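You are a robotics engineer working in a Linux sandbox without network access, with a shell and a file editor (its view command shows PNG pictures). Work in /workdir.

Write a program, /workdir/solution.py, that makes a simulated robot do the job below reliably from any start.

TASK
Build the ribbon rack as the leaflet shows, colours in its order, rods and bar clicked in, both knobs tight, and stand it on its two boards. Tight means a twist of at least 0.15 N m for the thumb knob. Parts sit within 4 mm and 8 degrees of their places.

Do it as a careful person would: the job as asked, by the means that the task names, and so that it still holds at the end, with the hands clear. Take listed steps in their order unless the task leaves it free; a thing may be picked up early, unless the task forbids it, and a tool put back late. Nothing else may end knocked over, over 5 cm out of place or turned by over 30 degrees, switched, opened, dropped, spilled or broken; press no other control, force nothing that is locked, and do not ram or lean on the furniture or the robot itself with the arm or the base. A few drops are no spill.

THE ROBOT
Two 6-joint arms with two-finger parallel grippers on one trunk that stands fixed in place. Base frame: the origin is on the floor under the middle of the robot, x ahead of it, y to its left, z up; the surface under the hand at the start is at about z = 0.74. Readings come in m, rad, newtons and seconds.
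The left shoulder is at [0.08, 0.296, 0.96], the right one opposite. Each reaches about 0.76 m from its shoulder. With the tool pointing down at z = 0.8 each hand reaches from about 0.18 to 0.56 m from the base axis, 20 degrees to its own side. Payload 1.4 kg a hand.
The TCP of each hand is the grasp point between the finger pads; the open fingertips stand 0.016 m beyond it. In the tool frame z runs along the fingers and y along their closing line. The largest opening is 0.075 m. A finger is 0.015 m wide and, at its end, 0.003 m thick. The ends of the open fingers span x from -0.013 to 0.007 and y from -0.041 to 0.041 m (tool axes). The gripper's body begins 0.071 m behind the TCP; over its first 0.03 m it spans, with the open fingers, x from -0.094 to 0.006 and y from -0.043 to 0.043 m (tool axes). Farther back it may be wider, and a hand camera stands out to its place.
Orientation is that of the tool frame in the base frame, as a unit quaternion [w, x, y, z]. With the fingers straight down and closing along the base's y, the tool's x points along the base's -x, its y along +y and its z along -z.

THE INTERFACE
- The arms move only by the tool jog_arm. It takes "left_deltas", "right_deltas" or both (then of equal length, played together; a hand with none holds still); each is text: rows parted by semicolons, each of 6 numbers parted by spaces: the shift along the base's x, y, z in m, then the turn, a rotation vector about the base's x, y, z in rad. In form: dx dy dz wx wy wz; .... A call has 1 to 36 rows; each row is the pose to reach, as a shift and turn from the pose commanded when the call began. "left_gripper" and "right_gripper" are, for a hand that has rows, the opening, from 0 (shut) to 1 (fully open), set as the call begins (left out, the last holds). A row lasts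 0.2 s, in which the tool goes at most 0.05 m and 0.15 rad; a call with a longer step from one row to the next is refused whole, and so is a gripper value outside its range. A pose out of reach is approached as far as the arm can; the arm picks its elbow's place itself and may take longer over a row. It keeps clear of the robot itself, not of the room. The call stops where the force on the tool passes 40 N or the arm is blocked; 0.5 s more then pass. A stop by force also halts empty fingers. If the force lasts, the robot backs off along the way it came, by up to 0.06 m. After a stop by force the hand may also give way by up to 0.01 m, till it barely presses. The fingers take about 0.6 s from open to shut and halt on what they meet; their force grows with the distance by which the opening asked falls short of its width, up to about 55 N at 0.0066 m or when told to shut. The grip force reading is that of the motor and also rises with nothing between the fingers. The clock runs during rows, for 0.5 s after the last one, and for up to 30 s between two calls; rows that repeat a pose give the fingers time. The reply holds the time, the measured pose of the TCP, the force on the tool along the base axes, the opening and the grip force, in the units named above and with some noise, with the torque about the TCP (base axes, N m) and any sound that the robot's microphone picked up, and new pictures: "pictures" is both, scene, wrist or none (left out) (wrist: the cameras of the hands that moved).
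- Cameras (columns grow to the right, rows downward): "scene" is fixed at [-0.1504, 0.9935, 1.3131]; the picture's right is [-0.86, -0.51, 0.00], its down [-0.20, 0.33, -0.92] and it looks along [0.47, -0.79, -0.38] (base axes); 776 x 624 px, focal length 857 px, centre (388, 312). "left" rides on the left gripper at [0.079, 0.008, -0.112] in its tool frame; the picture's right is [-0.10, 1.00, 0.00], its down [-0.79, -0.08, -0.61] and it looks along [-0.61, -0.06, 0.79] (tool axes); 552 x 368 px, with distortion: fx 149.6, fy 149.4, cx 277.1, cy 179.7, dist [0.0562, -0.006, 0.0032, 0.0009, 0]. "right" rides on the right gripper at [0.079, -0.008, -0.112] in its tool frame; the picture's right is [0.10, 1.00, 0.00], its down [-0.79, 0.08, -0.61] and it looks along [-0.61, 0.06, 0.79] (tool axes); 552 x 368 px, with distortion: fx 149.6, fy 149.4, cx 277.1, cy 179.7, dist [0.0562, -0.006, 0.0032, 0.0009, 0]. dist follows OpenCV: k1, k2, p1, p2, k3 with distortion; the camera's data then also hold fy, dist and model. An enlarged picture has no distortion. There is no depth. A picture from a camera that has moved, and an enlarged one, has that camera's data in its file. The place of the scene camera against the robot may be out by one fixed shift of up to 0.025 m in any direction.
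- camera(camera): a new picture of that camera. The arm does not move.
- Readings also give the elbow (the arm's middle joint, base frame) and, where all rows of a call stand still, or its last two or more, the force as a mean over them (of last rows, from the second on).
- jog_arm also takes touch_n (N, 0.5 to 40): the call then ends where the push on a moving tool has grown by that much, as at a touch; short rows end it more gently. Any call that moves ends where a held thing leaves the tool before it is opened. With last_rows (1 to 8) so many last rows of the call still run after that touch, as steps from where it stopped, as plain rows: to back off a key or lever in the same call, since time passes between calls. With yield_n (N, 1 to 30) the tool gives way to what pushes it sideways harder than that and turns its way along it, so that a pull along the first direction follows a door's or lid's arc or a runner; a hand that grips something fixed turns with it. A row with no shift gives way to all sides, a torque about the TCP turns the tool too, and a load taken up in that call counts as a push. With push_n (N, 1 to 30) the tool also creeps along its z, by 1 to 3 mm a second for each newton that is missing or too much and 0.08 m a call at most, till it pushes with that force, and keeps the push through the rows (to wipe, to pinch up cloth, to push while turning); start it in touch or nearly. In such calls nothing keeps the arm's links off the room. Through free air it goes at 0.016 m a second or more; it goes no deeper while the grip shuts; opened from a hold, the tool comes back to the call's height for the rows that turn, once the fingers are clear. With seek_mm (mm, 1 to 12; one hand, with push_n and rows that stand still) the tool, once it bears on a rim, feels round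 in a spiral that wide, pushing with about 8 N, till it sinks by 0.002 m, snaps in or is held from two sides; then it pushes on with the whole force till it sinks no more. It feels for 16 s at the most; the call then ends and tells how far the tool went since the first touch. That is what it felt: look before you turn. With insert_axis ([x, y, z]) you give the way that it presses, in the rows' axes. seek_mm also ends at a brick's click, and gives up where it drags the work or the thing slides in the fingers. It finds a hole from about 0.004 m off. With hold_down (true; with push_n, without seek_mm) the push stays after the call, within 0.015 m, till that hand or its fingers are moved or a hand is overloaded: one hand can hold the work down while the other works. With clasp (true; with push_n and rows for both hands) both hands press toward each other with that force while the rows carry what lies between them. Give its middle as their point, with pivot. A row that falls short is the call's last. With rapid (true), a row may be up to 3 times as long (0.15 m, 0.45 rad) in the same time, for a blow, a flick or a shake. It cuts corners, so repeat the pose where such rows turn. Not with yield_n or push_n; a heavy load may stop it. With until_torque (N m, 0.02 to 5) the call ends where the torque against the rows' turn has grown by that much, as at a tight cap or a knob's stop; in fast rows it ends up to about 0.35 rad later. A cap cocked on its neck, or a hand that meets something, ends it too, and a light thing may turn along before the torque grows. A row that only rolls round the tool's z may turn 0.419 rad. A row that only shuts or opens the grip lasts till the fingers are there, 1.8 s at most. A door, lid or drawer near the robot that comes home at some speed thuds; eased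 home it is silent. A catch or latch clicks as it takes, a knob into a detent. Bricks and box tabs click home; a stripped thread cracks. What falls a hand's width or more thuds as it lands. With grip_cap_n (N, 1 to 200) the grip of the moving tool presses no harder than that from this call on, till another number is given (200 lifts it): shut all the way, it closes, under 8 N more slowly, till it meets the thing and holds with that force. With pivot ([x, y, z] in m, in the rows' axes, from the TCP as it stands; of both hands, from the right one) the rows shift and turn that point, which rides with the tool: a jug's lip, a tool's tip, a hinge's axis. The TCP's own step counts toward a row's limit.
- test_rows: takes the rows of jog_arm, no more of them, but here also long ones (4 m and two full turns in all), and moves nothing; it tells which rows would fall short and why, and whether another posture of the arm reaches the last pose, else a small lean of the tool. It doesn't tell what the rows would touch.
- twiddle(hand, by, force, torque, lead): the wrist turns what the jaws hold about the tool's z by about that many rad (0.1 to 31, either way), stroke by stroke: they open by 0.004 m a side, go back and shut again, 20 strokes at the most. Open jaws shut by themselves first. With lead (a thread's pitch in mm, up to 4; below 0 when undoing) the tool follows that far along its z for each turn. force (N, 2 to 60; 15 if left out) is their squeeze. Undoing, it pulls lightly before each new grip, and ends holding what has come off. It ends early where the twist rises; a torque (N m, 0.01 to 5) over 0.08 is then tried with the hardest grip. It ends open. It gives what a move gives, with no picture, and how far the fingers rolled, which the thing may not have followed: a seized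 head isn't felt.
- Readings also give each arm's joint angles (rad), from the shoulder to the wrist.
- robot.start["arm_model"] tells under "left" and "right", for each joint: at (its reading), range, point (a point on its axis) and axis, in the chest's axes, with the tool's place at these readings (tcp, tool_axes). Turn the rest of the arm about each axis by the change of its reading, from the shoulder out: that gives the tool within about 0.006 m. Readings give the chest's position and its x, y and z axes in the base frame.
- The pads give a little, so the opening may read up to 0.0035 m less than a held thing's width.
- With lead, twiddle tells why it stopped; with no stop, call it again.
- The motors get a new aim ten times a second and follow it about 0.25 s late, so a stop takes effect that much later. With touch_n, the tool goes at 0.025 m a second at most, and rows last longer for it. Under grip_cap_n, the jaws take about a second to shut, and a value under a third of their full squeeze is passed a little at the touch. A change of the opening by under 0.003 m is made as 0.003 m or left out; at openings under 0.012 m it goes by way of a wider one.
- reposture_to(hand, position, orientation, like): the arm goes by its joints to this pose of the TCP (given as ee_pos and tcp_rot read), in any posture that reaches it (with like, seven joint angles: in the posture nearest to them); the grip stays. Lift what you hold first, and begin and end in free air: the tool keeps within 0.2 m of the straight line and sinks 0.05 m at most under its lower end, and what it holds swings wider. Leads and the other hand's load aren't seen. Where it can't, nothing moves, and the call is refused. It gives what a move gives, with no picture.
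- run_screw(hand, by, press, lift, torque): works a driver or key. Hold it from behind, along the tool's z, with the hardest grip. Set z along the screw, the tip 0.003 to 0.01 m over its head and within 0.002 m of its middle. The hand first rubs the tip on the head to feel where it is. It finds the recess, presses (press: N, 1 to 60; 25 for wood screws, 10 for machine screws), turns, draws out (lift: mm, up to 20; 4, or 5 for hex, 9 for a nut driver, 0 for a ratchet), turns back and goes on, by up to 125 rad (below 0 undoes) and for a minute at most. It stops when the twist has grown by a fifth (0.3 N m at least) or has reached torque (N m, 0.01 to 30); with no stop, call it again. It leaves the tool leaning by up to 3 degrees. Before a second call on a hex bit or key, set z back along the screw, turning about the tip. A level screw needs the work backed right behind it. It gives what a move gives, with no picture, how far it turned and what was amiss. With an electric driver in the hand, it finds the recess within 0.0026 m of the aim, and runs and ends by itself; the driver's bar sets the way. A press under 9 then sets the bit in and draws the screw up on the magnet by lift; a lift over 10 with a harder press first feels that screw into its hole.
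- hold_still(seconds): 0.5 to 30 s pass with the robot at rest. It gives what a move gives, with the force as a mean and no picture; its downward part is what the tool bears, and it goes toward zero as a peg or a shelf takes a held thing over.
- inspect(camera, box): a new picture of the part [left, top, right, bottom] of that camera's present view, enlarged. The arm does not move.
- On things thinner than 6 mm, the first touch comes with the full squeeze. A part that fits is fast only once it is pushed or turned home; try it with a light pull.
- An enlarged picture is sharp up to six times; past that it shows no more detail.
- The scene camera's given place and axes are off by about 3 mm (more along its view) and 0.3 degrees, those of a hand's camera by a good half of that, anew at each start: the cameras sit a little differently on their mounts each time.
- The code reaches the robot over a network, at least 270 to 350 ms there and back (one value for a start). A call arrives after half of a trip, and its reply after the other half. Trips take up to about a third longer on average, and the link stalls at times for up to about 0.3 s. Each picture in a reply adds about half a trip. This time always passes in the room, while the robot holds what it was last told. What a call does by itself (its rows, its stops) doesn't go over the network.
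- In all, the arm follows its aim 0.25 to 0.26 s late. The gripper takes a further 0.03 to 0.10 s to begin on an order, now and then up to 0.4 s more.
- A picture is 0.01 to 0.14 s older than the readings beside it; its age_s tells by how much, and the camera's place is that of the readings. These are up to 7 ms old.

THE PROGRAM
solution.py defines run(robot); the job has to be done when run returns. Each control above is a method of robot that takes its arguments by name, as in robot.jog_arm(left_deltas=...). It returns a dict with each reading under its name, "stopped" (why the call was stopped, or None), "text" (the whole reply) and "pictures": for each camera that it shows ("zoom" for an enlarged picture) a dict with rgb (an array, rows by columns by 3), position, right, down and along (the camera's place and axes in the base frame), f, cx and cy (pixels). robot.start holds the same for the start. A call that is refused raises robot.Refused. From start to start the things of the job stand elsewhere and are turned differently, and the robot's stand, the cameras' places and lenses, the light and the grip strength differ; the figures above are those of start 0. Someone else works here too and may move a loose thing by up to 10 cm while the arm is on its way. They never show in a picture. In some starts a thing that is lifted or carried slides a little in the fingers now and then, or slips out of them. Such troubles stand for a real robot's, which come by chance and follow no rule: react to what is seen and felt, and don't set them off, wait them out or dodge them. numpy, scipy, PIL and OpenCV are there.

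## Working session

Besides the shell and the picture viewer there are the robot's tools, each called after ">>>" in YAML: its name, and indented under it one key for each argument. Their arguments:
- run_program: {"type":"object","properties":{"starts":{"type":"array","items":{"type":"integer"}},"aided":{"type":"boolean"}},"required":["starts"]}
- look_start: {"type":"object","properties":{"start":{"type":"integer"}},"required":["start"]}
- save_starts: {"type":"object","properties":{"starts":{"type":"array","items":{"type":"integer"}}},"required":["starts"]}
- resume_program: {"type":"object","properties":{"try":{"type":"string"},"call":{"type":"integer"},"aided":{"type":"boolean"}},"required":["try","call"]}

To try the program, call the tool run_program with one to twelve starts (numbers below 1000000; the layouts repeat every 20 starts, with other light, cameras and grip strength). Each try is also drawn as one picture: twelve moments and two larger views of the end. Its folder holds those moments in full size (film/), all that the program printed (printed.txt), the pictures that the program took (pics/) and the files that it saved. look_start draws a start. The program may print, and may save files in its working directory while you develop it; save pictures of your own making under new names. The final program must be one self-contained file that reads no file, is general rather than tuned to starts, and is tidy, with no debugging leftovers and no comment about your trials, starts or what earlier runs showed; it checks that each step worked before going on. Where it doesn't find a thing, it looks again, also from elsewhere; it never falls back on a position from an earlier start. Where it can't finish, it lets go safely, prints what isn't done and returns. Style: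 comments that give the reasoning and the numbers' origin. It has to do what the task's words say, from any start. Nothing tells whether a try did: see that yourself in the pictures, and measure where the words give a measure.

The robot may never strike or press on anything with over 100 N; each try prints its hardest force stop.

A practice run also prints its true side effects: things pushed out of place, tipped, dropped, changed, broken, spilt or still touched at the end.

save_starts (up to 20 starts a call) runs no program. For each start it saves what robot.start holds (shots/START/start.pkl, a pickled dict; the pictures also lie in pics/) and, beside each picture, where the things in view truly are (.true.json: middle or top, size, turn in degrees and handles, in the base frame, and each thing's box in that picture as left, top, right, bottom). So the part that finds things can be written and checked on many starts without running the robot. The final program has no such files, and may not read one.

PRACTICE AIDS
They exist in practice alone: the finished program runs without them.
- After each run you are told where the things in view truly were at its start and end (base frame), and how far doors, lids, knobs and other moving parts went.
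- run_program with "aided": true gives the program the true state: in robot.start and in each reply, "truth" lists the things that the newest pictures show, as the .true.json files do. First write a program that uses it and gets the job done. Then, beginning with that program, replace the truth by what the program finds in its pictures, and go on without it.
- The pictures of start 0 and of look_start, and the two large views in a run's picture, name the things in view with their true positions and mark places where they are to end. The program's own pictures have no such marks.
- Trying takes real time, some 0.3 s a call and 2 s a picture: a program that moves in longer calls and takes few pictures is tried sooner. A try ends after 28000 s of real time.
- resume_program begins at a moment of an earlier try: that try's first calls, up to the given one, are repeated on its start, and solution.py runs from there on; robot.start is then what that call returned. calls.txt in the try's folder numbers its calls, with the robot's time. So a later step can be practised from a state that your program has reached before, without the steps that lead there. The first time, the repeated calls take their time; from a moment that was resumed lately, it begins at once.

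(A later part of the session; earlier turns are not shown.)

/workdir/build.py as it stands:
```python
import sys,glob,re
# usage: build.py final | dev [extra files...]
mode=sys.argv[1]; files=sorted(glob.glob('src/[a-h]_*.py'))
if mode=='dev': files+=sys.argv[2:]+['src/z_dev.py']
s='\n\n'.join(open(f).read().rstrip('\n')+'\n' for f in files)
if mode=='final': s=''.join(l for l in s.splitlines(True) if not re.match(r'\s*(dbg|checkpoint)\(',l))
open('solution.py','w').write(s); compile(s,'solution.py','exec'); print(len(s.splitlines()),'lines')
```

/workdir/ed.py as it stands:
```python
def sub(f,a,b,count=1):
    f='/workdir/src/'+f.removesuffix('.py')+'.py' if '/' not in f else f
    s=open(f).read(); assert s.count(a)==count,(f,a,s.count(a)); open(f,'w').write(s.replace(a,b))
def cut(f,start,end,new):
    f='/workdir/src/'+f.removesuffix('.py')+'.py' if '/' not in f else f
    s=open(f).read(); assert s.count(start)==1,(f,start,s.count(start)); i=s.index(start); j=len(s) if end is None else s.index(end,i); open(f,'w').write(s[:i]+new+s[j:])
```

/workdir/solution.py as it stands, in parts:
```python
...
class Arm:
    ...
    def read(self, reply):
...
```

>>> run_program:
  starts: [81,86,88,90,91,92,93,94,95,96,99,100]
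  aided: false

```text
start 81: the program ran to its end; ended at 1587 s after 619 calls; force stops 0; side effects: none; picture: runs/038_start81/film.png
truly, at the start (base frame, m): rack end board middle [0.475, -0.083, 0.747], turned 115.0 degrees; closing board middle [0.375, -0.253, 0.751], turned -92.0 degrees; ribbon roll middle [0.366, 0.083, 0.753], turned -90.0 degrees; ribbon roll middle [0.53, 0.167, 0.755], turned -90.0 degrees; ribbon roll middle [0.284, 0.167, 0.756], turned -90.0 degrees; ribbon roll middle [0.448, 0.083, 0.757], turned -90.0 degrees; ribbon roll middle [0.366, 0.167, 0.757], turned -90.0 degrees; ribbon roll middle [0.284, 0.083, 0.756], turned -90.0 degrees; ribbon roll middle [0.448, 0.167, 0.755], turned -90.0 degrees; ribbon roll middle [0.53, 0.083, 0.753], turned -90.0 degrees; reel rod middle [0.52, -0.295, 0.81], turned -92.0 degrees; thumb knob middle [0.501, -0.438, 0.747], turned -62.0 degrees; reel rod middle [0.518, -0.35, 0.81], turned -92.0 degrees; thumb knob middle [0.464, -0.338, 0.751], turned 87.0 degrees; guide bar middle [0.522, -0.24, 0.804], turned -92.0 degrees; nylon washer middle [0.505, 0.505, 0.754], turned -90.0 degrees
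truly, at the end (base frame, m): rack end board middle [0.317, 0.006, 0.769], turned 25.0 degrees; closing board middle [0.32, -0.1, 0.769], turned 179.0 degrees; ribbon roll middle [0.301, -0.01, 0.771], turned -179.0 degrees; ribbon roll middle [0.302, -0.03, 0.771], turned -179.0 degrees; ribbon roll middle [0.302, -0.053, 0.771], turned -179.0 degrees; ribbon roll middle [0.303, -0.078, 0.771], turned -171.0 degrees; ribbon roll middle [0.367, -0.013, 0.771], turned -179.0 degrees; ribbon roll middle [0.368, -0.039, 0.771], turned 1.0 degrees; ribbon roll middle [0.369, -0.062, 0.772], turned -179.0 degrees; ribbon roll middle [0.369, -0.082, 0.771], turned -179.0 degrees; reel rod middle [0.302, -0.054, 0.772], turned 1.0 degrees; thumb knob middle [0.304, -0.114, 0.772], turned 1.0 degrees; reel rod middle [0.368, -0.052, 0.772], turned 1.0 degrees; thumb knob middle [0.37, -0.113, 0.772], turned -179.0 degrees; guide bar middle [0.25, -0.048, 0.772], turned 1.0 degrees; rod tray middle [0.408, -0.291, 0.749], turned -92.0 degrees
The rack is built and stands on its boards.
calls 619 pics 262 cpu 61

start 86: the program ran to its end; ended at 1557 s after 603 calls; force stops 0; side effects: none; picture: runs/038_start86/film.png
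truly, at the start (base frame, m): rack end board middle [0.327, -0.006, 0.747], turned -139.0 degrees; closing board middle [0.288, -0.175, 0.751], turned -90.0 degrees; ribbon roll middle [0.303, 0.181, 0.753], turned -85.0 degrees; ribbon roll middle [0.458, 0.28, 0.755], turned -85.0 degrees; ribbon roll middle [0.213, 0.257, 0.756], turned -85.0 degrees; ribbon roll middle [0.384, 0.189, 0.757], turned -85.0 degrees; ribbon roll middle [0.295, 0.264, 0.757], turned -85.0 degrees; ribbon roll middle [0.221, 0.173, 0.756], turned -85.0 degrees; ribbon roll middle [0.376, 0.272, 0.755], turned -85.0 degrees; ribbon roll middle [0.466, 0.196, 0.753], turned -85.0 degrees; reel rod middle [0.434, -0.212, 0.81], turned -90.0 degrees; thumb knob middle [0.361, -0.25, 0.751], turned 59.0 degrees; reel rod middle [0.434, -0.267, 0.81], turned -90.0 degrees; thumb knob middle [0.256, -0.36, 0.747], turned -178.0 degrees; guide bar middle [0.434, -0.157, 0.804], turned -90.0 degrees; reel tray middle [0.34, 0.226, 0.745], turned -85.0 degrees
truly, at the end (base frame, m): rack end board middle [0.327, 0.06, 0.769], turned 7.0 degrees; closing board middle [0.328, -0.046, 0.769], turned 178.0 degrees; ribbon roll middle [0.311, 0.044, 0.772], turned -1.0 degrees; ribbon roll middle [0.312, 0.024, 0.772], turned -180.0 degrees; ribbon roll middle [0.311, 0.001, 0.772], turned -180.0 degrees; ribbon roll middle [0.312, -0.024, 0.772], turned -180.0 degrees; ribbon roll middle [0.378, 0.041, 0.772], turned 0.0 degrees; ribbon roll middle [0.378, 0.016, 0.772], turned 0.0 degrees; ribbon roll middle [0.378, -0.007, 0.772], turned -180.0 degrees; ribbon roll middle [0.378, -0.028, 0.772], turned -180.0 degrees; reel rod middle [0.312, 0.001, 0.772], turned 0.0 degrees; thumb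 knob middle [0.312, -0.06, 0.772], turned 0.0 degrees; reel rod middle [0.378, 0.001, 0.773], turned 0.0 degrees; thumb knob middle [0.378, -0.06, 0.773], turned -180.0 degrees; guide bar middle [0.26, 0.007, 0.772], turned 0.0 degrees; thumb nut middle [0.457, 0.563, 0.75], turned -90.0 degrees
The rack is built and stands on its boards.
calls 603 pics 247 cpu 52

start 88: the program ran to its end; ended at 1523 s after 596 calls; force stops 0; side effects: none; picture: runs/038_start88/film.png
truly, at the start (base frame, m): rack end board middle [0.405, 0.016, 0.747], turned -105.0 degrees; closing board middle [0.38, -0.126, 0.751], turned -99.0 degrees; ribbon roll middle [0.351, 0.193, 0.753], turned -94.0 degrees; ribbon roll middle [0.521, 0.264, 0.755], turned -94.0 degrees; ribbon roll middle [0.276, 0.283, 0.756], turned -94.0 degrees; ribbon roll middle [0.433, 0.187, 0.757], turned -94.0 degrees; ribbon roll middle [0.357, 0.277, 0.757], turned -94.0 degrees; ribbon roll middle [0.269, 0.199, 0.756], turned -94.0 degrees; ribbon roll middle [0.439, 0.27, 0.755], turned -94.0 degrees; ribbon roll middle [0.514, 0.18, 0.753], turned -94.0 degrees; reel rod middle [0.518, -0.186, 0.81], turned -99.0 degrees; thumb knob middle [0.407, -0.242, 0.751], turned 146.0 degrees; reel rod middle [0.509, -0.24, 0.81], turned -99.0 degrees; thumb knob middle [0.281, -0.351, 0.747], turned -138.0 degrees; guide bar middle [0.527, -0.132, 0.804], turned -99.0 degrees; reel tray middle [0.395, 0.232, 0.745], turned -94.0 degrees
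truly, at the end (base frame, m): rack end board middle [0.326, 0.081, 0.769], turned 41.0 degrees; closing board middle [0.324, -0.025, 0.769], turned 177.0 degrees; ribbon roll middle [0.31, 0.065, 0.771], turned 179.0 degrees; ribbon roll middle [0.31, 0.045, 0.771], turned 179.0 degrees; ribbon roll middle [0.309, 0.022, 0.771], turned -1.0 degrees; ribbon roll middle [0.309, -0.003, 0.771], turned 179.0 degrees; ribbon roll middle [0.376, 0.06, 0.771], turned 179.0 degrees; ribbon roll middle [0.375, 0.035, 0.771], turned 179.0 degrees; ribbon roll middle [0.375, 0.012, 0.771], turned 179.0 degrees; ribbon roll middle [0.375, -0.008, 0.771], turned 179.0 degrees; reel rod middle [0.375, 0.02, 0.772], turned -1.0 degrees; thumb knob middle [0.308, -0.04, 0.772], turned 179.0 degrees; reel rod middle [0.309, 0.021, 0.772], turned -1.0 degrees; thumb knob middle [0.374, -0.041, 0.772], turned -1.0 degrees; guide bar middle [0.257, 0.029, 0.772], turned -1.0 degrees; reel tray middle [0.395, 0.232, 0.745], turned -94.0 degrees
The rack is built and stands on its boards.
calls 596 pics 246 cpu 55

start 90: the program ran to its end; ended at 1674 s after 637 calls; force stops 0; side effects: none; picture: runs/038_start90/film.png
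truly, at the start (base frame, m): rack end board middle [0.296, -0.036, 0.747], turned -49.0 degrees; closing board middle [0.308, -0.187, 0.751], turned -90.0 degrees; ribbon roll middle [0.314, 0.119, 0.753], turned -87.0 degrees; ribbon roll middle [0.474, 0.21, 0.755], turned -87.0 degrees; ribbon roll middle [0.228, 0.199, 0.756], turned -87.0 degrees; ribbon roll middle [0.396, 0.123, 0.757], turned -87.0 degrees; ribbon roll middle [0.31, 0.203, 0.757], turned -87.0 degrees; ribbon roll middle [0.232, 0.115, 0.756], turned -87.0 degrees; ribbon roll middle [0.392, 0.207, 0.755], turned -87.0 degrees; ribbon roll middle [0.478, 0.126, 0.753], turned -87.0 degrees; reel rod middle [0.454, -0.225, 0.81], turned -90.0 degrees; thumb knob middle [0.238, -0.28, 0.751], turned -61.0 degrees; reel rod middle [0.454, -0.28, 0.81], turned -90.0 degrees; thumb knob middle [0.36, -0.405, 0.747], turned -65.0 degrees; guide bar middle [0.454, -0.17, 0.804], turned -90.0 degrees; rod tray middle [0.342, -0.225, 0.749], turned -90.0 degrees
truly, at the end (base frame, m): rack end board middle [0.322, 0.041, 0.769], turned 89.0 degrees; closing board middle [0.322, -0.065, 0.769], turned 114.0 degrees; ribbon roll middle [0.306, 0.025, 0.771], turned 1.0 degrees; ribbon roll middle [0.306, 0.005, 0.771], turned 179.0 degrees; ribbon roll middle [0.306, -0.018, 0.771], turned 180.0 degrees; ribbon roll middle [0.306, -0.043, 0.771], turned 178.0 degrees; ribbon roll middle [0.373, 0.021, 0.771], turned 3.0 degrees; ribbon roll middle [0.372, -0.004, 0.771], turned 0.0 degrees; ribbon roll middle [0.372, -0.027, 0.771], turned 179.0 degrees; ribbon roll middle [0.372, -0.047, 0.771], turned 179.0 degrees; reel rod middle [0.372, -0.019, 0.772], turned 0.0 degrees; thumb knob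 middle [0.306, -0.079, 0.771], turned -1.0 degrees; reel rod middle [0.306, -0.018, 0.772], turned 0.0 degrees; thumb knob middle [0.372, -0.08, 0.771], turned 0.0 degrees; guide bar middle [0.254, -0.012, 0.772], turned 0.0 degrees; thumb nut middle [0.457, 0.513, 0.75], turned -90.0 degrees
While putting on the closing board: the closing board is not in the fingers.
The rack is built and stands on its boards.
calls 637 pics 249 cpu 57

start 91: the program ran to its end; ended at 1617 s after 633 calls; force stops 0; side effects: none; picture: runs/038_start91/film.png
truly, at the start (base frame, m): rack end board middle [0.294, -0.083, 0.747], turned -38.0 degrees; closing board middle [0.311, -0.268, 0.751], turned -90.0 degrees; ribbon roll middle [0.312, 0.082, 0.753], turned -88.0 degrees; ribbon roll middle [0.472, 0.173, 0.755], turned -88.0 degrees; ribbon roll middle [0.226, 0.162, 0.756], turned -88.0 degrees; ribbon roll middle [0.394, 0.085, 0.757], turned -88.0 degrees; ribbon roll middle [0.308, 0.166, 0.757], turned -88.0 degrees; ribbon roll middle [0.23, 0.078, 0.756], turned -88.0 degrees; ribbon roll middle [0.39, 0.169, 0.755], turned -88.0 degrees; ribbon roll middle [0.476, 0.089, 0.753], turned -88.0 degrees; reel rod middle [0.457, -0.305, 0.81], turned -90.0 degrees; thumb knob middle [0.318, -0.436, 0.747], turned 54.0 degrees; reel rod middle [0.457, -0.36, 0.81], turned -90.0 degrees; thumb knob middle [0.234, -0.45, 0.747], turned 58.0 degrees; guide bar middle [0.457, -0.25, 0.804], turned -90.0 degrees; reel tray middle [0.351, 0.126, 0.745], turned -88.0 degrees
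truly, at the end (base frame, m): rack end board middle [0.31, -0.001, 0.769], turned 47.0 degrees; closing board middle [0.309, -0.107, 0.769], turned 176.0 degrees; ribbon roll middle [0.294, -0.017, 0.771], turned -1.0 degrees; ribbon roll middle [0.293, -0.037, 0.771], turned 179.0 degrees; ribbon roll middle [0.293, -0.06, 0.771], turned 179.0 degrees; ribbon roll middle [0.293, -0.085, 0.771], turned 179.0 degrees; ribbon roll middle [0.36, -0.022, 0.771], turned 179.0 degrees; ribbon roll middle [0.359, -0.047, 0.771], turned -1.0 degrees; ribbon roll middle [0.359, -0.07, 0.771], turned 179.0 degrees; ribbon roll middle [0.359, -0.09, 0.771], turned 179.0 degrees; reel rod middle [0.359, -0.061, 0.772], turned -1.0 degrees; thumb knob middle [0.358, -0.122, 0.772], turned 179.0 degrees; reel rod middle [0.293, -0.06, 0.772], turned -1.0 degrees; thumb knob middle [0.292, -0.121, 0.772], turned -1.0 degrees; guide bar middle [0.241, -0.053, 0.772], turned -1.0 degrees; rod tray middle [0.345, -0.305, 0.749], turned -90.0 degrees
While putting on the black roll: the black roll is not where it was.
The rack is built and stands on its boards.
calls 633 pics 268 cpu 60

start 92: the program ran to its end; ended at 1568 s after 598 calls; force stops 0; side effects: none; picture: runs/038_start92/film.png
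truly, at the start (base frame, m): rack end board middle [0.38, -0.046, 0.747], turned 108.0 degrees; closing board middle [0.351, -0.218, 0.751], turned -94.0 degrees; ribbon roll middle [0.344, 0.117, 0.753], turned -92.0 degrees; ribbon roll middle [0.511, 0.194, 0.755], turned -92.0 degrees; ribbon roll middle [0.265, 0.204, 0.756], turned -92.0 degrees; ribbon roll middle [0.426, 0.113, 0.757], turned -92.0 degrees; ribbon roll middle [0.347, 0.201, 0.757], turned -92.0 degrees; ribbon roll middle [0.262, 0.12, 0.756], turned -92.0 degrees; ribbon roll middle [0.429, 0.197, 0.755], turned -92.0 degrees; ribbon roll middle [0.508, 0.11, 0.753], turned -92.0 degrees; reel rod middle [0.495, -0.265, 0.81], turned -94.0 degrees; thumb knob middle [0.543, -0.44, 0.747], turned 160.0 degrees; reel rod middle [0.491, -0.32, 0.81], turned -94.0 degrees; thumb knob middle [0.412, -0.464, 0.747], turned -131.0 degrees; guide bar middle [0.498, -0.21, 0.804], turned -94.0 degrees; reel tray middle [0.387, 0.157, 0.745], turned -92.0 degrees
truly, at the end (base frame, m): rack end board middle [0.315, 0.039, 0.769], turned 89.0 degrees; closing board middle [0.315, -0.067, 0.769], turned 127.0 degrees; ribbon roll middle [0.299, 0.023, 0.771], turned 5.0 degrees; ribbon roll middle [0.298, 0.003, 0.771], turned 180.0 degrees; ribbon roll middle [0.299, -0.02, 0.771], turned 0.0 degrees; ribbon roll middle [0.298, -0.045, 0.771], turned 179.0 degrees; ribbon roll middle [0.364, 0.019, 0.771], turned 180.0 degrees; ribbon roll middle [0.365, -0.006, 0.771], turned 1.0 degrees; ribbon roll middle [0.365, -0.029, 0.771], turned 179.0 degrees; ribbon roll middle [0.365, -0.049, 0.771], turned 180.0 degrees; reel rod middle [0.298, -0.02, 0.772], turned 0.0 degrees; thumb knob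 middle [0.298, -0.081, 0.772], turned 180.0 degrees; reel rod middle [0.364, -0.02, 0.772], turned 0.0 degrees; thumb knob middle [0.364, -0.081, 0.772], turned 2.0 degrees; guide bar middle [0.246, -0.013, 0.772], turned 0.0 degrees; rod tray middle [0.383, -0.258, 0.749], turned -94.0 degrees
The rack is built and stands on its boards.
calls 598 pics 248 cpu 55

start 93: the program ran to its end; ended at 1601 s after 619 calls; force stops 0; side effects: none; picture: runs/038_start93/film.png
truly, at the start (base frame, m): rack end board middle [0.484, -0.036, 0.747], turned 158.0 degrees; closing board middle [0.333, -0.198, 0.751], turned -89.0 degrees; ribbon roll middle [0.348, 0.137, 0.753], turned -92.0 degrees; ribbon roll middle [0.515, 0.214, 0.755], turned -92.0 degrees; ribbon roll middle [0.269, 0.224, 0.756], turned -92.0 degrees; ribbon roll middle [0.43, 0.134, 0.757], turned -92.0 degrees; ribbon roll middle [0.351, 0.221, 0.757], turned -92.0 degrees; ribbon roll middle [0.266, 0.141, 0.756], turned -92.0 degrees; ribbon roll middle [0.433, 0.218, 0.755], turned -92.0 degrees; ribbon roll middle [0.511, 0.13, 0.753], turned -92.0 degrees; reel rod middle [0.48, -0.232, 0.81], turned -89.0 degrees; thumb knob middle [0.533, -0.364, 0.747], turned -107.0 degrees; reel rod middle [0.481, -0.287, 0.81], turned -89.0 degrees; thumb knob middle [0.436, -0.414, 0.747], turned 35.0 degrees; guide bar middle [0.479, -0.177, 0.804], turned -89.0 degrees; reel tray middle [0.39, 0.177, 0.745], turned -92.0 degrees
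truly, at the end (base frame, m): rack end board middle [0.323, 0.059, 0.77], turned 3.0 degrees; closing board middle [0.323, -0.047, 0.77], turned 178.0 degrees; ribbon roll middle [0.308, 0.043, 0.772], turned -180.0 degrees; ribbon roll middle [0.308, 0.023, 0.772], turned -180.0 degrees; ribbon roll middle [0.308, 0.0, 0.772], turned 0.0 degrees; ribbon roll middle [0.308, -0.025, 0.772], turned -180.0 degrees; ribbon roll middle [0.373, 0.039, 0.772], turned -180.0 degrees; ribbon roll middle [0.373, 0.014, 0.772], turned 0.0 degrees; ribbon roll middle [0.374, -0.009, 0.772], turned -180.0 degrees; ribbon roll middle [0.373, -0.029, 0.772], turned -180.0 degrees; reel rod middle [0.307, -0.001, 0.773], turned 0.0 degrees; thumb knob middle [0.308, -0.062, 0.772], turned -180.0 degrees; reel rod middle [0.374, 0.0, 0.773], turned 0.0 degrees; thumb knob middle [0.374, -0.061, 0.773], turned 0.0 degrees; guide bar middle [0.255, 0.006, 0.772], turned 0.0 degrees; rod tray middle [0.368, -0.234, 0.749], turned -89.0 degrees
The rack is built and stands on its boards.
calls 619 pics 252 cpu 56

start 94: the program ran to its end; ended at 1464 s after 609 calls; force stops 0; side effects: none; picture: runs/038_start94/film.png
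truly, at the start (base frame, m): rack end board middle [0.343, 0.007, 0.747], turned -67.0 degrees; closing board middle [0.307, -0.209, 0.751], turned -88.0 degrees; ribbon roll middle [0.311, 0.169, 0.753], turned -90.0 degrees; ribbon roll middle [0.475, 0.252, 0.755], turned -90.0 degrees; ribbon roll middle [0.229, 0.253, 0.756], turned -90.0 degrees; ribbon roll middle [0.393, 0.169, 0.757], turned -90.0 degrees; ribbon roll middle [0.311, 0.253, 0.757], turned -90.0 degrees; ribbon roll middle [0.229, 0.169, 0.756], turned -90.0 degrees; ribbon roll middle [0.393, 0.253, 0.755], turned -90.0 degrees; ribbon roll middle [0.475, 0.168, 0.753], turned -90.0 degrees; reel rod middle [0.454, -0.242, 0.81], turned -88.0 degrees; thumb knob middle [0.289, -0.419, 0.747], turned -146.0 degrees; reel rod middle [0.456, -0.297, 0.81], turned -88.0 degrees; thumb knob middle [0.514, -0.342, 0.747], turned -72.0 degrees; guide bar middle [0.453, -0.187, 0.804], turned -88.0 degrees; reel tray middle [0.352, 0.211, 0.745], turned -90.0 degrees
truly, at the end (base frame, m): rack end board middle [0.323, 0.06, 0.769], turned 8.0 degrees; closing board middle [0.322, -0.046, 0.77], turned 177.0 degrees; ribbon roll middle [0.307, 0.044, 0.772], turned -1.0 degrees; ribbon roll middle [0.307, 0.024, 0.772], turned 179.0 degrees; ribbon roll middle [0.306, 0.001, 0.772], turned 179.0 degrees; ribbon roll middle [0.306, -0.024, 0.772], turned 179.0 degrees; ribbon roll middle [0.372, 0.039, 0.772], turned -1.0 degrees; ribbon roll middle [0.373, 0.014, 0.772], turned -1.0 degrees; ribbon roll middle [0.372, -0.009, 0.772], turned 179.0 degrees; ribbon roll middle [0.372, -0.029, 0.772], turned 179.0 degrees; reel rod middle [0.306, 0.0, 0.772], turned -1.0 degrees; thumb knob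 middle [0.372, -0.061, 0.772], turned 0.0 degrees; reel rod middle [0.372, 0.0, 0.772], turned -1.0 degrees; thumb knob middle [0.306, -0.06, 0.772], turned -1.0 degrees; guide bar middle [0.254, 0.008, 0.772], turned -1.0 degrees; thumb nut middle [0.457, 0.513, 0.75], turned -90.0 degrees
The rack is built and stands on its boards.
calls 609 pics 255 cpu 55

start 95: the program ran to its end; ended at 1671 s after 641 calls; force stops 0; side effects: none; picture: runs/038_start95/film.png
truly, at the start (base frame, m): rack end board middle [0.404, -0.039, 0.747], turned 79.0 degrees; closing board middle [0.348, -0.168, 0.751], turned -88.0 degrees; ribbon roll middle [0.356, 0.222, 0.753], turned -83.0 degrees; ribbon roll middle [0.508, 0.326, 0.755], turned -83.0 degrees; ribbon roll middle [0.264, 0.296, 0.756], turned -83.0 degrees; ribbon roll middle [0.437, 0.233, 0.757], turned -83.0 degrees; ribbon roll middle [0.345, 0.306, 0.757], turned -83.0 degrees; ribbon roll middle [0.274, 0.212, 0.756], turned -83.0 degrees; ribbon roll middle [0.427, 0.316, 0.755], turned -83.0 degrees; ribbon roll middle [0.518, 0.243, 0.753], turned -83.0 degrees; reel rod middle [0.495, -0.199, 0.81], turned -88.0 degrees; thumb knob middle [0.321, -0.24, 0.751], turned -129.0 degrees; reel rod middle [0.497, -0.254, 0.81], turned -88.0 degrees; thumb knob middle [0.358, -0.369, 0.747], turned 111.0 degrees; guide bar middle [0.493, -0.144, 0.804], turned -88.0 degrees; reel tray middle [0.391, 0.269, 0.745], turned -83.0 degrees
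truly, at the end (base frame, m): rack end board middle [0.33, 0.066, 0.769], turned 91.0 degrees; closing board middle [0.33, -0.04, 0.769], turned 90.0 degrees; ribbon roll middle [0.314, 0.05, 0.771], turned 179.0 degrees; ribbon roll middle [0.314, 0.03, 0.771], turned 179.0 degrees; ribbon roll middle [0.314, 0.007, 0.771], turned 0.0 degrees; ribbon roll middle [0.314, -0.018, 0.771], turned 179.0 degrees; ribbon roll middle [0.38, 0.046, 0.771], turned 180.0 degrees; ribbon roll middle [0.38, 0.021, 0.771], turned 1.0 degrees; ribbon roll middle [0.38, -0.002, 0.771], turned 179.0 degrees; ribbon roll middle [0.38, -0.022, 0.771], turned 179.0 degrees; reel rod middle [0.38, 0.007, 0.772], turned 0.0 degrees; thumb knob middle [0.314, -0.055, 0.771], turned 180.0 degrees; reel rod middle [0.314, 0.006, 0.772], turned 1.0 degrees; thumb knob middle [0.38, -0.054, 0.771], turned -180.0 degrees; guide bar middle [0.262, 0.013, 0.772], turned 0.0 degrees; reel tray middle [0.391, 0.269, 0.745], turned -83.0 degrees
The rack is built and stands on its boards.
calls 641 pics 250 cpu 57

start 96: the program ran to its end; ended at 1616 s after 615 calls; force stops 0; side effects: none; picture: runs/038_start96/film.png
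truly, at the start (base frame, m): rack end board middle [0.356, 0.019, 0.747], turned 142.0 degrees; closing board middle [0.316, -0.154, 0.751], turned -92.0 degrees; ribbon roll middle [0.309, 0.216, 0.753], turned -89.0 degrees; ribbon roll middle [0.471, 0.303, 0.755], turned -89.0 degrees; ribbon roll middle [0.225, 0.298, 0.756], turned -89.0 degrees; ribbon roll middle [0.391, 0.217, 0.757], turned -89.0 degrees; ribbon roll middle [0.307, 0.3, 0.757], turned -89.0 degrees; ribbon roll middle [0.227, 0.214, 0.756], turned -89.0 degrees; ribbon roll middle [0.389, 0.301, 0.755], turned -89.0 degrees; ribbon roll middle [0.473, 0.219, 0.753], turned -89.0 degrees; reel rod middle [0.461, -0.196, 0.81], turned -92.0 degrees; thumb knob middle [0.235, -0.332, 0.747], turned -113.0 degrees; reel rod middle [0.459, -0.251, 0.81], turned -92.0 degrees; thumb knob middle [0.25, -0.247, 0.751], turned -73.0 degrees; guide bar middle [0.463, -0.141, 0.804], turned -92.0 degrees; reel tray middle [0.349, 0.259, 0.745], turned -89.0 degrees
truly, at the end (base frame, m): rack end board middle [0.314, 0.064, 0.769], turned 14.0 degrees; closing board middle [0.316, -0.042, 0.769], turned 178.0 degrees; ribbon roll middle [0.298, 0.048, 0.771], turned -179.0 degrees; ribbon roll middle [0.298, 0.028, 0.771], turned -179.0 degrees; ribbon roll middle [0.299, 0.005, 0.771], turned -179.0 degrees; ribbon roll middle [0.299, -0.02, 0.772], turned -179.0 degrees; ribbon roll middle [0.364, 0.045, 0.772], turned -179.0 degrees; ribbon roll middle [0.365, 0.02, 0.772], turned 1.0 degrees; ribbon roll middle [0.365, -0.003, 0.772], turned -179.0 degrees; ribbon roll middle [0.365, -0.023, 0.772], turned -179.0 degrees; reel rod middle [0.365, 0.005, 0.772], turned 1.0 degrees; thumb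 knob middle [0.365, -0.056, 0.772], turned -179.0 degrees; reel rod middle [0.299, 0.004, 0.772], turned 1.0 degrees; thumb knob middle [0.299, -0.057, 0.772], turned -179.0 degrees; guide bar middle [0.247, 0.01, 0.772], turned 1.0 degrees; reel tray middle [0.349, 0.259, 0.745], turned -89.0 degrees
The rack is built and stands on its boards.
calls 615 pics 246 cpu 53

start 99: the program ran to its end; ended at 1479 s after 591 calls; force stops 0; side effects: none; picture: runs/038_start99/film.png
truly, at the start (base frame, m): rack end board middle [0.391, -0.009, 0.747], turned 35.0 degrees; closing board middle [0.312, -0.179, 0.751], turned -93.0 degrees; ribbon roll middle [0.306, 0.17, 0.753], turned -91.0 degrees; ribbon roll middle [0.472, 0.25, 0.755], turned -91.0 degrees; ribbon roll middle [0.226, 0.256, 0.756], turned -91.0 degrees; ribbon roll middle [0.388, 0.168, 0.757], turned -91.0 degrees; ribbon roll middle [0.308, 0.254, 0.757], turned -91.0 degrees; ribbon roll middle [0.224, 0.172, 0.756], turned -91.0 degrees; ribbon roll middle [0.39, 0.252, 0.755], turned -91.0 degrees; ribbon roll middle [0.47, 0.166, 0.753], turned -91.0 degrees; reel rod middle [0.456, -0.224, 0.81], turned -93.0 degrees; thumb knob middle [0.237, -0.412, 0.747], turned -69.0 degrees; reel rod middle [0.453, -0.279, 0.81], turned -93.0 degrees; thumb knob middle [0.316, -0.369, 0.747], turned 11.0 degrees; guide bar middle [0.459, -0.169, 0.804], turned -93.0 degrees; reel tray middle [0.348, 0.211, 0.745], turned -91.0 degrees
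truly, at the end (base frame, m): rack end board middle [0.32, 0.057, 0.769], turned 23.0 degrees; closing board middle [0.319, -0.049, 0.769], turned 177.0 degrees; ribbon roll middle [0.304, 0.041, 0.771], turned 179.0 degrees; ribbon roll middle [0.304, 0.021, 0.771], turned 179.0 degrees; ribbon roll middle [0.303, -0.002, 0.771], turned 179.0 degrees; ribbon roll middle [0.303, -0.027, 0.771], turned 179.0 degrees; ribbon roll middle [0.369, 0.037, 0.771], turned -1.0 degrees; ribbon roll middle [0.37, 0.012, 0.771], turned -1.0 degrees; ribbon roll middle [0.369, -0.011, 0.771], turned 179.0 degrees; ribbon roll middle [0.369, -0.031, 0.771], turned 179.0 degrees; reel rod middle [0.369, -0.003, 0.772], turned -1.0 degrees; thumb knob middle [0.302, -0.063, 0.772], turned -1.0 degrees; reel rod middle [0.303, -0.002, 0.772], turned -1.0 degrees; thumb knob middle [0.368, -0.064, 0.772], turned -1.0 degrees; guide bar middle [0.251, 0.005, 0.772], turned -1.0 degrees; thumb nut middle [0.457, 0.513, 0.75], turned -90.0 degrees
The rack is built and stands on its boards.
calls 591 pics 247 cpu 53

start 100: the program ran to its end; ended at 1516 s after 595 calls; force stops 0; side effects: none; picture: runs/038_start100/film.png
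truly, at the start (base frame, m): rack end board middle [0.434, 0.013, 0.747], turned 135.0 degrees; closing board middle [0.386, -0.151, 0.751], turned -89.0 degrees; ribbon roll middle [0.354, 0.196, 0.753], turned -91.0 degrees; ribbon roll middle [0.52, 0.277, 0.755], turned -91.0 degrees; ribbon roll middle [0.274, 0.282, 0.756], turned -91.0 degrees; ribbon roll middle [0.436, 0.194, 0.757], turned -91.0 degrees; ribbon roll middle [0.356, 0.28, 0.757], turned -91.0 degrees; ribbon roll middle [0.272, 0.198, 0.756], turned -91.0 degrees; ribbon roll middle [0.438, 0.278, 0.755], turned -91.0 degrees; ribbon roll middle [0.518, 0.193, 0.753], turned -91.0 degrees; reel rod middle [0.533, -0.186, 0.81], turned -89.0 degrees; thumb knob middle [0.399, -0.26, 0.751], turned 70.0 degrees; reel rod middle [0.533, -0.241, 0.81], turned -89.0 degrees; thumb knob middle [0.471, -0.237, 0.751], turned 37.0 degrees; guide bar middle [0.532, -0.131, 0.804], turned -89.0 degrees; reel tray middle [0.396, 0.237, 0.745], turned -91.0 degrees
truly, at the end (base frame, m): rack end board middle [0.321, 0.059, 0.769], turned 15.0 degrees; closing board middle [0.319, -0.047, 0.769], turned 178.0 degrees; ribbon roll middle [0.305, 0.043, 0.771], turned 179.0 degrees; ribbon roll middle [0.304, 0.023, 0.771], turned 179.0 degrees; ribbon roll middle [0.304, 0.0, 0.771], turned -1.0 degrees; ribbon roll middle [0.304, -0.025, 0.771], turned 179.0 degrees; ribbon roll middle [0.371, 0.038, 0.772], turned 179.0 degrees; ribbon roll middle [0.37, 0.013, 0.772], turned 179.0 degrees; ribbon roll middle [0.37, -0.01, 0.772], turned 179.0 degrees; ribbon roll middle [0.37, -0.03, 0.772], turned 179.0 degrees; reel rod middle [0.37, -0.001, 0.772], turned -1.0 degrees; thumb knob middle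 [0.303, -0.061, 0.772], turned -1.0 degrees; reel rod middle [0.304, 0.0, 0.772], turned -1.0 degrees; thumb knob middle [0.369, -0.062, 0.772], turned -1.0 degrees; guide bar middle [0.252, 0.007, 0.772], turned -1.0 degrees; reel tray middle [0.396, 0.237, 0.745], turned -91.0 degrees
The rack is built and stands on its boards.
calls 595 pics 247 cpu 56
```

```bash
cd /workdir; for r in runs/038*; do echo -n $r; grep "twist\|=====.*knob\|tight,\|top gap" $r/trace.txt | sed -E 's/.*twist \[ *[-0-9.]+ +[-0-9.]+ +([-0-9.]+) *\].*/\1/; s/.*=====.*onto_the_(.*)_rod.*/@  \1:/; s/.*tight, gap (-?[0-9]+\...).*/side \1/; s/.*top gap (-?[0-9]+\...).*/top \1/' | tr '\n' ' ' | tr '@' '\n'; echo; grep -B2 "tight, gap" $r/trace.txt | grep match | cut -c1-60 | tr -s ' ' | tr '\n' ' '; echo; done
```

```text
runs/038_start100
  far: 0.08 0.16 0.19 0.24 0.2 0.29 top 0.34 side -0.09 
  middle: 0.11 0.16 0.13 0.15 0.15 0.21 0.27 0.28 top -0.06 side -0.30 
[465] match knob q 0.99 n 64 s 1.0 mm [-0.2 0.1 -0.4] d [568] match knob q 0.97 n 54 s 0.7 mm [-0.1 0.1 -0.2] d 
runs/038_start81
  far: 0.09 0.15 0.17 0.19 0.24 0.28 0.27 top 0.23 side -0.04 
  middle: 0.11 0.09 0.12 0.17 0.2 0.1 0.16 0.21 0.28 top 0.13 side -0.03 
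[486] match knob q 0.99 n 60 s 0.8 mm [-0. 0.1 -0.3] d [592] match knob q 0.88 n 61 s 1.2 mm [-0.1 0.1 -0.2] d 
runs/038_start86
  far: 0.09 0.12 0.14 0.14 0.3 0.24 0.3 top 0.03 side 0.00 
  middle: 0.05 -0.04 0.09 0.17 0.17 0.18 0.26 0.25 0.25 top -0.20 side -0.47 
[469] match knob q 0.97 n 65 s 0.9 mm [-0.2 0. -0. ] d [576] match knob q 0.95 n 55 s 0.6 mm [-0. 0.1 -0.3] d 
runs/038_start88
  far: 0.07 0.1 0.14 0.14 0.2 0.24 0.3 top 0.12 side 0.13 
  middle: 0.13 0.12 0.14 0.21 0.28 0.28 top 0.21 side -0.08 
[467] match knob q 0.94 n 63 s 1.7 mm [-0.3 0. 0. ] d [569] match knob q 0.92 n 61 s 1.8 mm [-0.3 0.1 -0.3] d 
runs/038_start90
  far: 0.14 0.19 0.24 0.25 0.31 top 0.17 side -0.16 
  middle: 0.09 0.14 0.17 0.22 0.21 0.1 0.16 0.23 top 0.06 side -0.33 
[500] match knob q 0.98 n 70 s 0.8 mm [-0.1 0.1 -0.3] d [609] match knob q 0.97 n 56 s 1.0 mm [-0.2 0.1 -0.4] d 
runs/038_start91
  far: 0.05 0.03 0.07 0.11 0.13 0.2 0.22 0.25 top 0.50 side 0.05 
  middle: 0.07 0.1 0.09 0.21 0.22 0.25 top 0.50 side -0.00 
[498] match knob q 0.99 n 62 s 0.9 mm [ 0.1 0.1 -0.4] d [607] match knob q 0.98 n 64 s 0.8 mm [-0. 0.1 -0.5] d 
runs/038_start92
  far: 0.11 0.11 0.16 0.19 0.18 0.24 0.25 0.21 top -0.21 side -0.44 
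  middle: 0.14 0.13 0.2 0.13 -0.09 0.09 0.22 0.24 top 0.12 side -0.11 
[465] match knob q 0.98 n 66 s 0.7 mm [-0. 0.1 -0.2] d [572] match knob q 0.86 n 60 s 0.7 mm [ 0. 0.1 -0.2] d 
runs/038_start93
  far: 0.1 0.15 0.12 0.11 0.19 0.24 0.27 0.32 top 0.32 side 0.25 
  middle: 0.13 0.15 0.21 0.2 0.24 top 0.32 side 0.28 
[485] match knob q 0.87 n 60 s 1.4 mm [-0.2 0. -0.1] d [592] match knob q 0.87 n 60 s 1.3 mm [-0.2 0.1 -0. ] d 
runs/038_start94
  far: 0.11 0.1 0.17 0.09 0.12 0.16 0.21 0.23 0.23 top -0.00 side 0.09 
  middle: 0.06 0.13 0.11 0.1 0.12 0.17 0.18 0.26 0.25 0.29 top 0.05 side -0.10 
[476] match knob q 0.94 n 52 s 1.3 mm [-0.3 0. 0.2] d [582] match knob q 0.92 n 59 s 1.2 mm [-0.2 0.1 -0.2] d 
runs/038_start95
  far: 0.09 0.12 0.19 0.22 0.21 0.22 top -0.50 side 0.07 
  middle: 0.09 0.14 0.17 0.23 0.2 0.19 0.21 top 0.15 side -0.08 
[499] match knob q 0.98 n 72 s 0.9 mm [-0.1 0. 0.6] d [615] match knob q 0.82 n 57 s 1.1 mm [-0.1 0.1 -0.2] d 
runs/038_start96
  far: 0.05 0.12 0.07 0.17 0.18 0.24 0.18 0.25 0.24 top 0.11 side -0.20 
  middle: 0.11 0.14 0.2 0.19 0.27 0.28 top 0.36 side -0.16 
[484] match knob q 0.97 n 61 s 1.0 mm [-0.2 0.1 -0.3] d [589] match knob q 0.93 n 63 s 1.2 mm [-0.2 0.1 -0.5] d 
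runs/038_start99
  far: 0.13 0.18 0.21 0.25 0.26 top 0.02 side -0.03 
  middle: 0.15 0.14 0.23 0.23 0.23 top 0.08 side -0.27 
[464] match knob q 0.98 n 62 s 1.1 mm [-0.2 0.1 -0.1] d [565] match knob q 0.87 n 62 s 1.2 mm [-0.2 0.1 -0.4] d 
```

View /workdir/runs/038_start90/film.png

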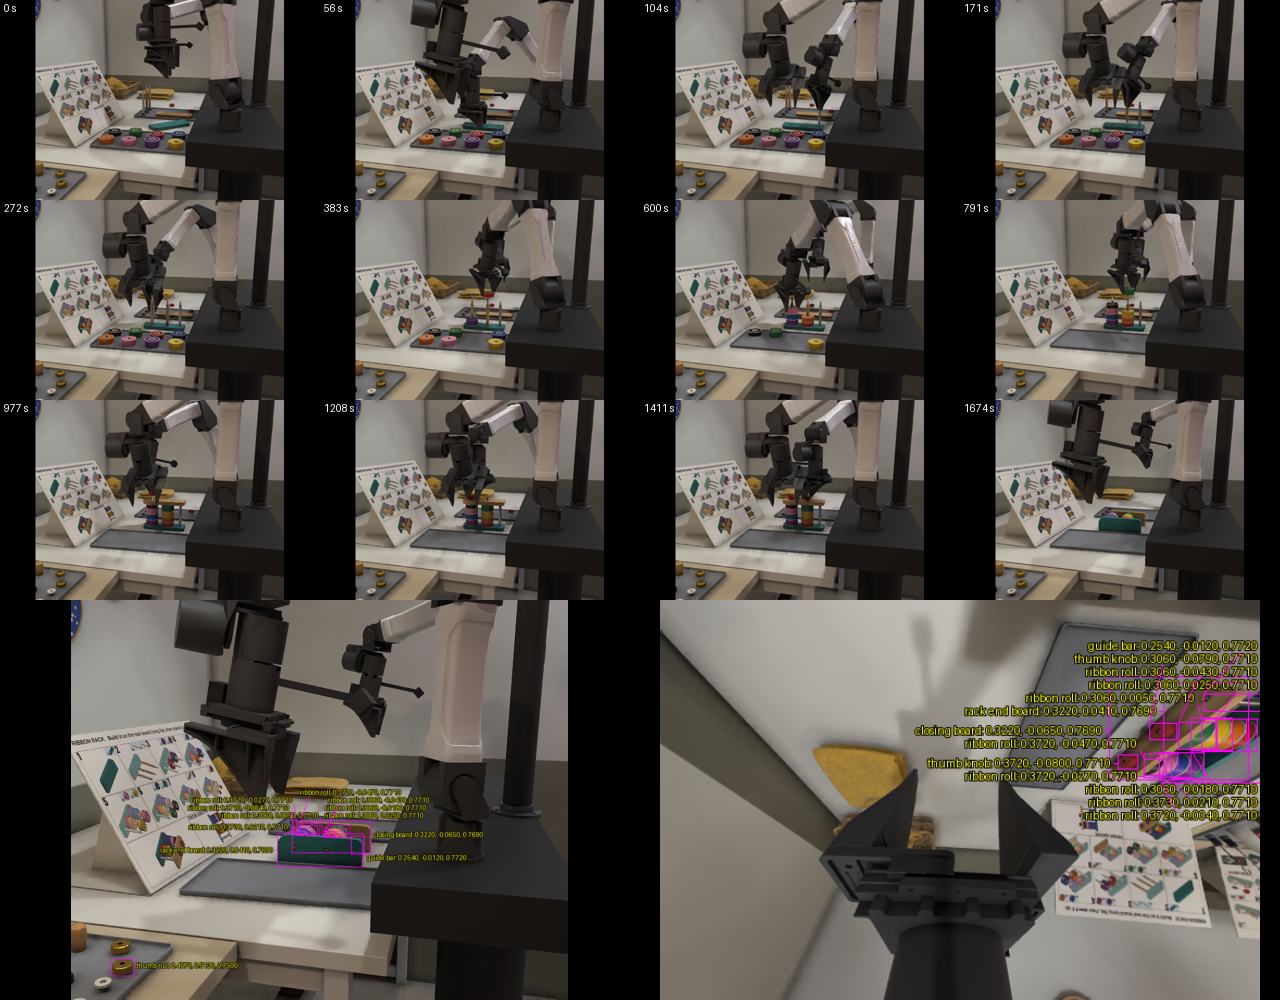

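```bash
cd /workdir && python build.py final && grep -n "dbg\|checkpoint\|truth\|open(\|pickle\|DEV" solution.py; awk 'length>120' solution.py; python -m pyflakes solution.py 2>&1 | head; grep -n -i "trial\|start [0-9]\|earlier run\|tried\b" solution.py; diff w/final_034.py solution.py; cp solution.py w/final_039.py
```

```text
2009 lines
python3.13: No module named pyflakes
597:            trials = best[random.integers(len(best), size=500)] + scale * random.normal(size=(500, 6))
598:            trials = np.r_[best, trials]
599:            scores = self.rate(picture, trials @ root.T, blur) * np.exp(-np.square(trials).sum(axis=1) / 150)
600:            best, scale = trials[np.argsort(-scores)[:8]], scale / 2.2
1719:        spots round about are tried."""
1532a1533
>         rack = [rider for rider in self.riders(self.base) if rider not in carried]
1542a1544,1546
>                     # Where the rack stands between the camera and the fingers, the grip could not be checked.
>                     eye = put(hand, arm.mount[:3, 3])
>                     mark += 3 * any(rider.hides(eye, hand[None, :3, 3], 5 * MM)[0] for rider in rack)
1741c1745,1750
< TIGHT = 0.23    # N m; 0.15 is asked for, and the reading has some 0.03 of noise and as much of friction in it
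---
> 
> 
> def tight(twists):
>     """Whether these readings show a knob tight. 0.15 N m is asked for, and the wrist's friction adds some 0.02. A
>     reading scatters by 0.03 and drops whenever the rack or the fingers slip, so the three highest count."""
>     return sum(twist >= 0.2 for twist in twists) >= 3
1856c1865
<         self.make_room(arm, knob.position)
---
>         self.watch(self.other(arm))
1858c1867
<         twist, gripped = 0, True
---
>         twists, gripped = [0], True
1870c1879
<                 twist = self.screw(arm, knob, len(hands) - 1, seated=twist > 0.1)
---
>                 twists += self.screw(arm, knob, len(hands) - 1, twists)
1875c1884
<             if twist >= TIGHT or not gripped:
---
>             if tight(twists) or not gripped:
1882c1891
<         self.keep_track(self.base, arm)
---
>         self.keep_track(self.base, *self.arms)
1884c1893,1896
<         if twist < TIGHT or knob.local[2, 3] > SPAN + BOARD_THICK + 1.5 * MM:
---
>         # The knob's height shows best from the side.
>         knob.loosen(doubt(0, 2, 0, 0))
>         self.look(self.other(arm), knob, margin=20)
>         if not tight(twists) or knob.local[2, 3] > SPAN + BOARD_THICK + 1.5 * MM:
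1887c1899
<     def screw(self, arm, knob, count, seated):
---
>     def screw(self, arm, knob, count, earlier):
1889c1901
<         a harder push until it is tight. Gives the last twist felt."""
---
>         a harder push until it is tight. Gives the twists felt, which follow the `earlier` ones."""
1891c1903
<         start, twists = arm.pose, [0, 0, 0]
---
>         start, twists = arm.pose, []
1893c1905
<         if not seated:
---
>         if max(earlier[-3:]) < 0.1:
1896c1908
<                 return 0
---
>                 return twists
1898c1910
<         # Under 30 N the rack begins to turn along at about 0.28 N m.
---
>         # Under 30 N the rack turns along only above 0.2 N m; under more the pads would slide off the knob.
1904,1905c1916
<             # Two of the last three readings count, as the twist comes in jerks once the rack slips.
<             if np.median(twists[-3:]) >= TIGHT:
---
>             if tight(earlier + twists):
1907c1918
<         return np.median(twists[-3:])
---
>         return twists
```

```bash
cd /workdir && cat > w/e2.py <<'E'
import sys; sys.path.insert(0,'/workdir')
from ed import *
sub('h_job','''        # Under 30 N the rack turns along only above 0.2 N m; under more the pads would slide off the knob.
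''','''        # With a push of 30 N the table holds the rack against 0.2 N m or more, and the pads just hold on the knob.
''')
E
python w/e2.py && python build.py final && awk 'length>120' solution.py; cp solution.py w/final_039.py; rm -rf src_039; cp -r src src_039; python - <<'E'
import ast,builtins
src=open('/workdir/solution.py').read(); t=ast.parse(src)
names={n.id for n in ast.walk(t) if isinstance(n,ast.Name) and isinstance(n.ctx,ast.Load)}|{n.attr for n in ast.walk(t) if isinstance(n,ast.Attribute)}
defs=[n.name for n in ast.walk(t) if isinstance(n,(ast.FunctionDef,ast.ClassDef))]+[x.id for n in t.body if isinstance(n,ast.Assign) for y in n.targets for x in ast.walk(y) if isinstance(x,ast.Name)]+[a.asname or a.name for n in t.body if isinstance(n,(ast.Import,ast.ImportFrom)) for a in n.names]
print('unused:',[d for d in defs if d not in names and not d.startswith('__')])
bound=set(defs)|{n.id for n in ast.walk(t) if isinstance(n,ast.Name) and not isinstance(n.ctx,ast.Load)}|{n.arg for n in ast.walk(t) if isinstance(n,ast.arg)}|{n.name for n in ast.walk(t) if isinstance(n,ast.ExceptHandler)}
print('undefined:',{n.id for n in ast.walk(t) if isinstance(n,ast.Name)}-bound-set(dir(builtins)))
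E
```

```text
2009 lines
unused: ['swing']
undefined: set()
```

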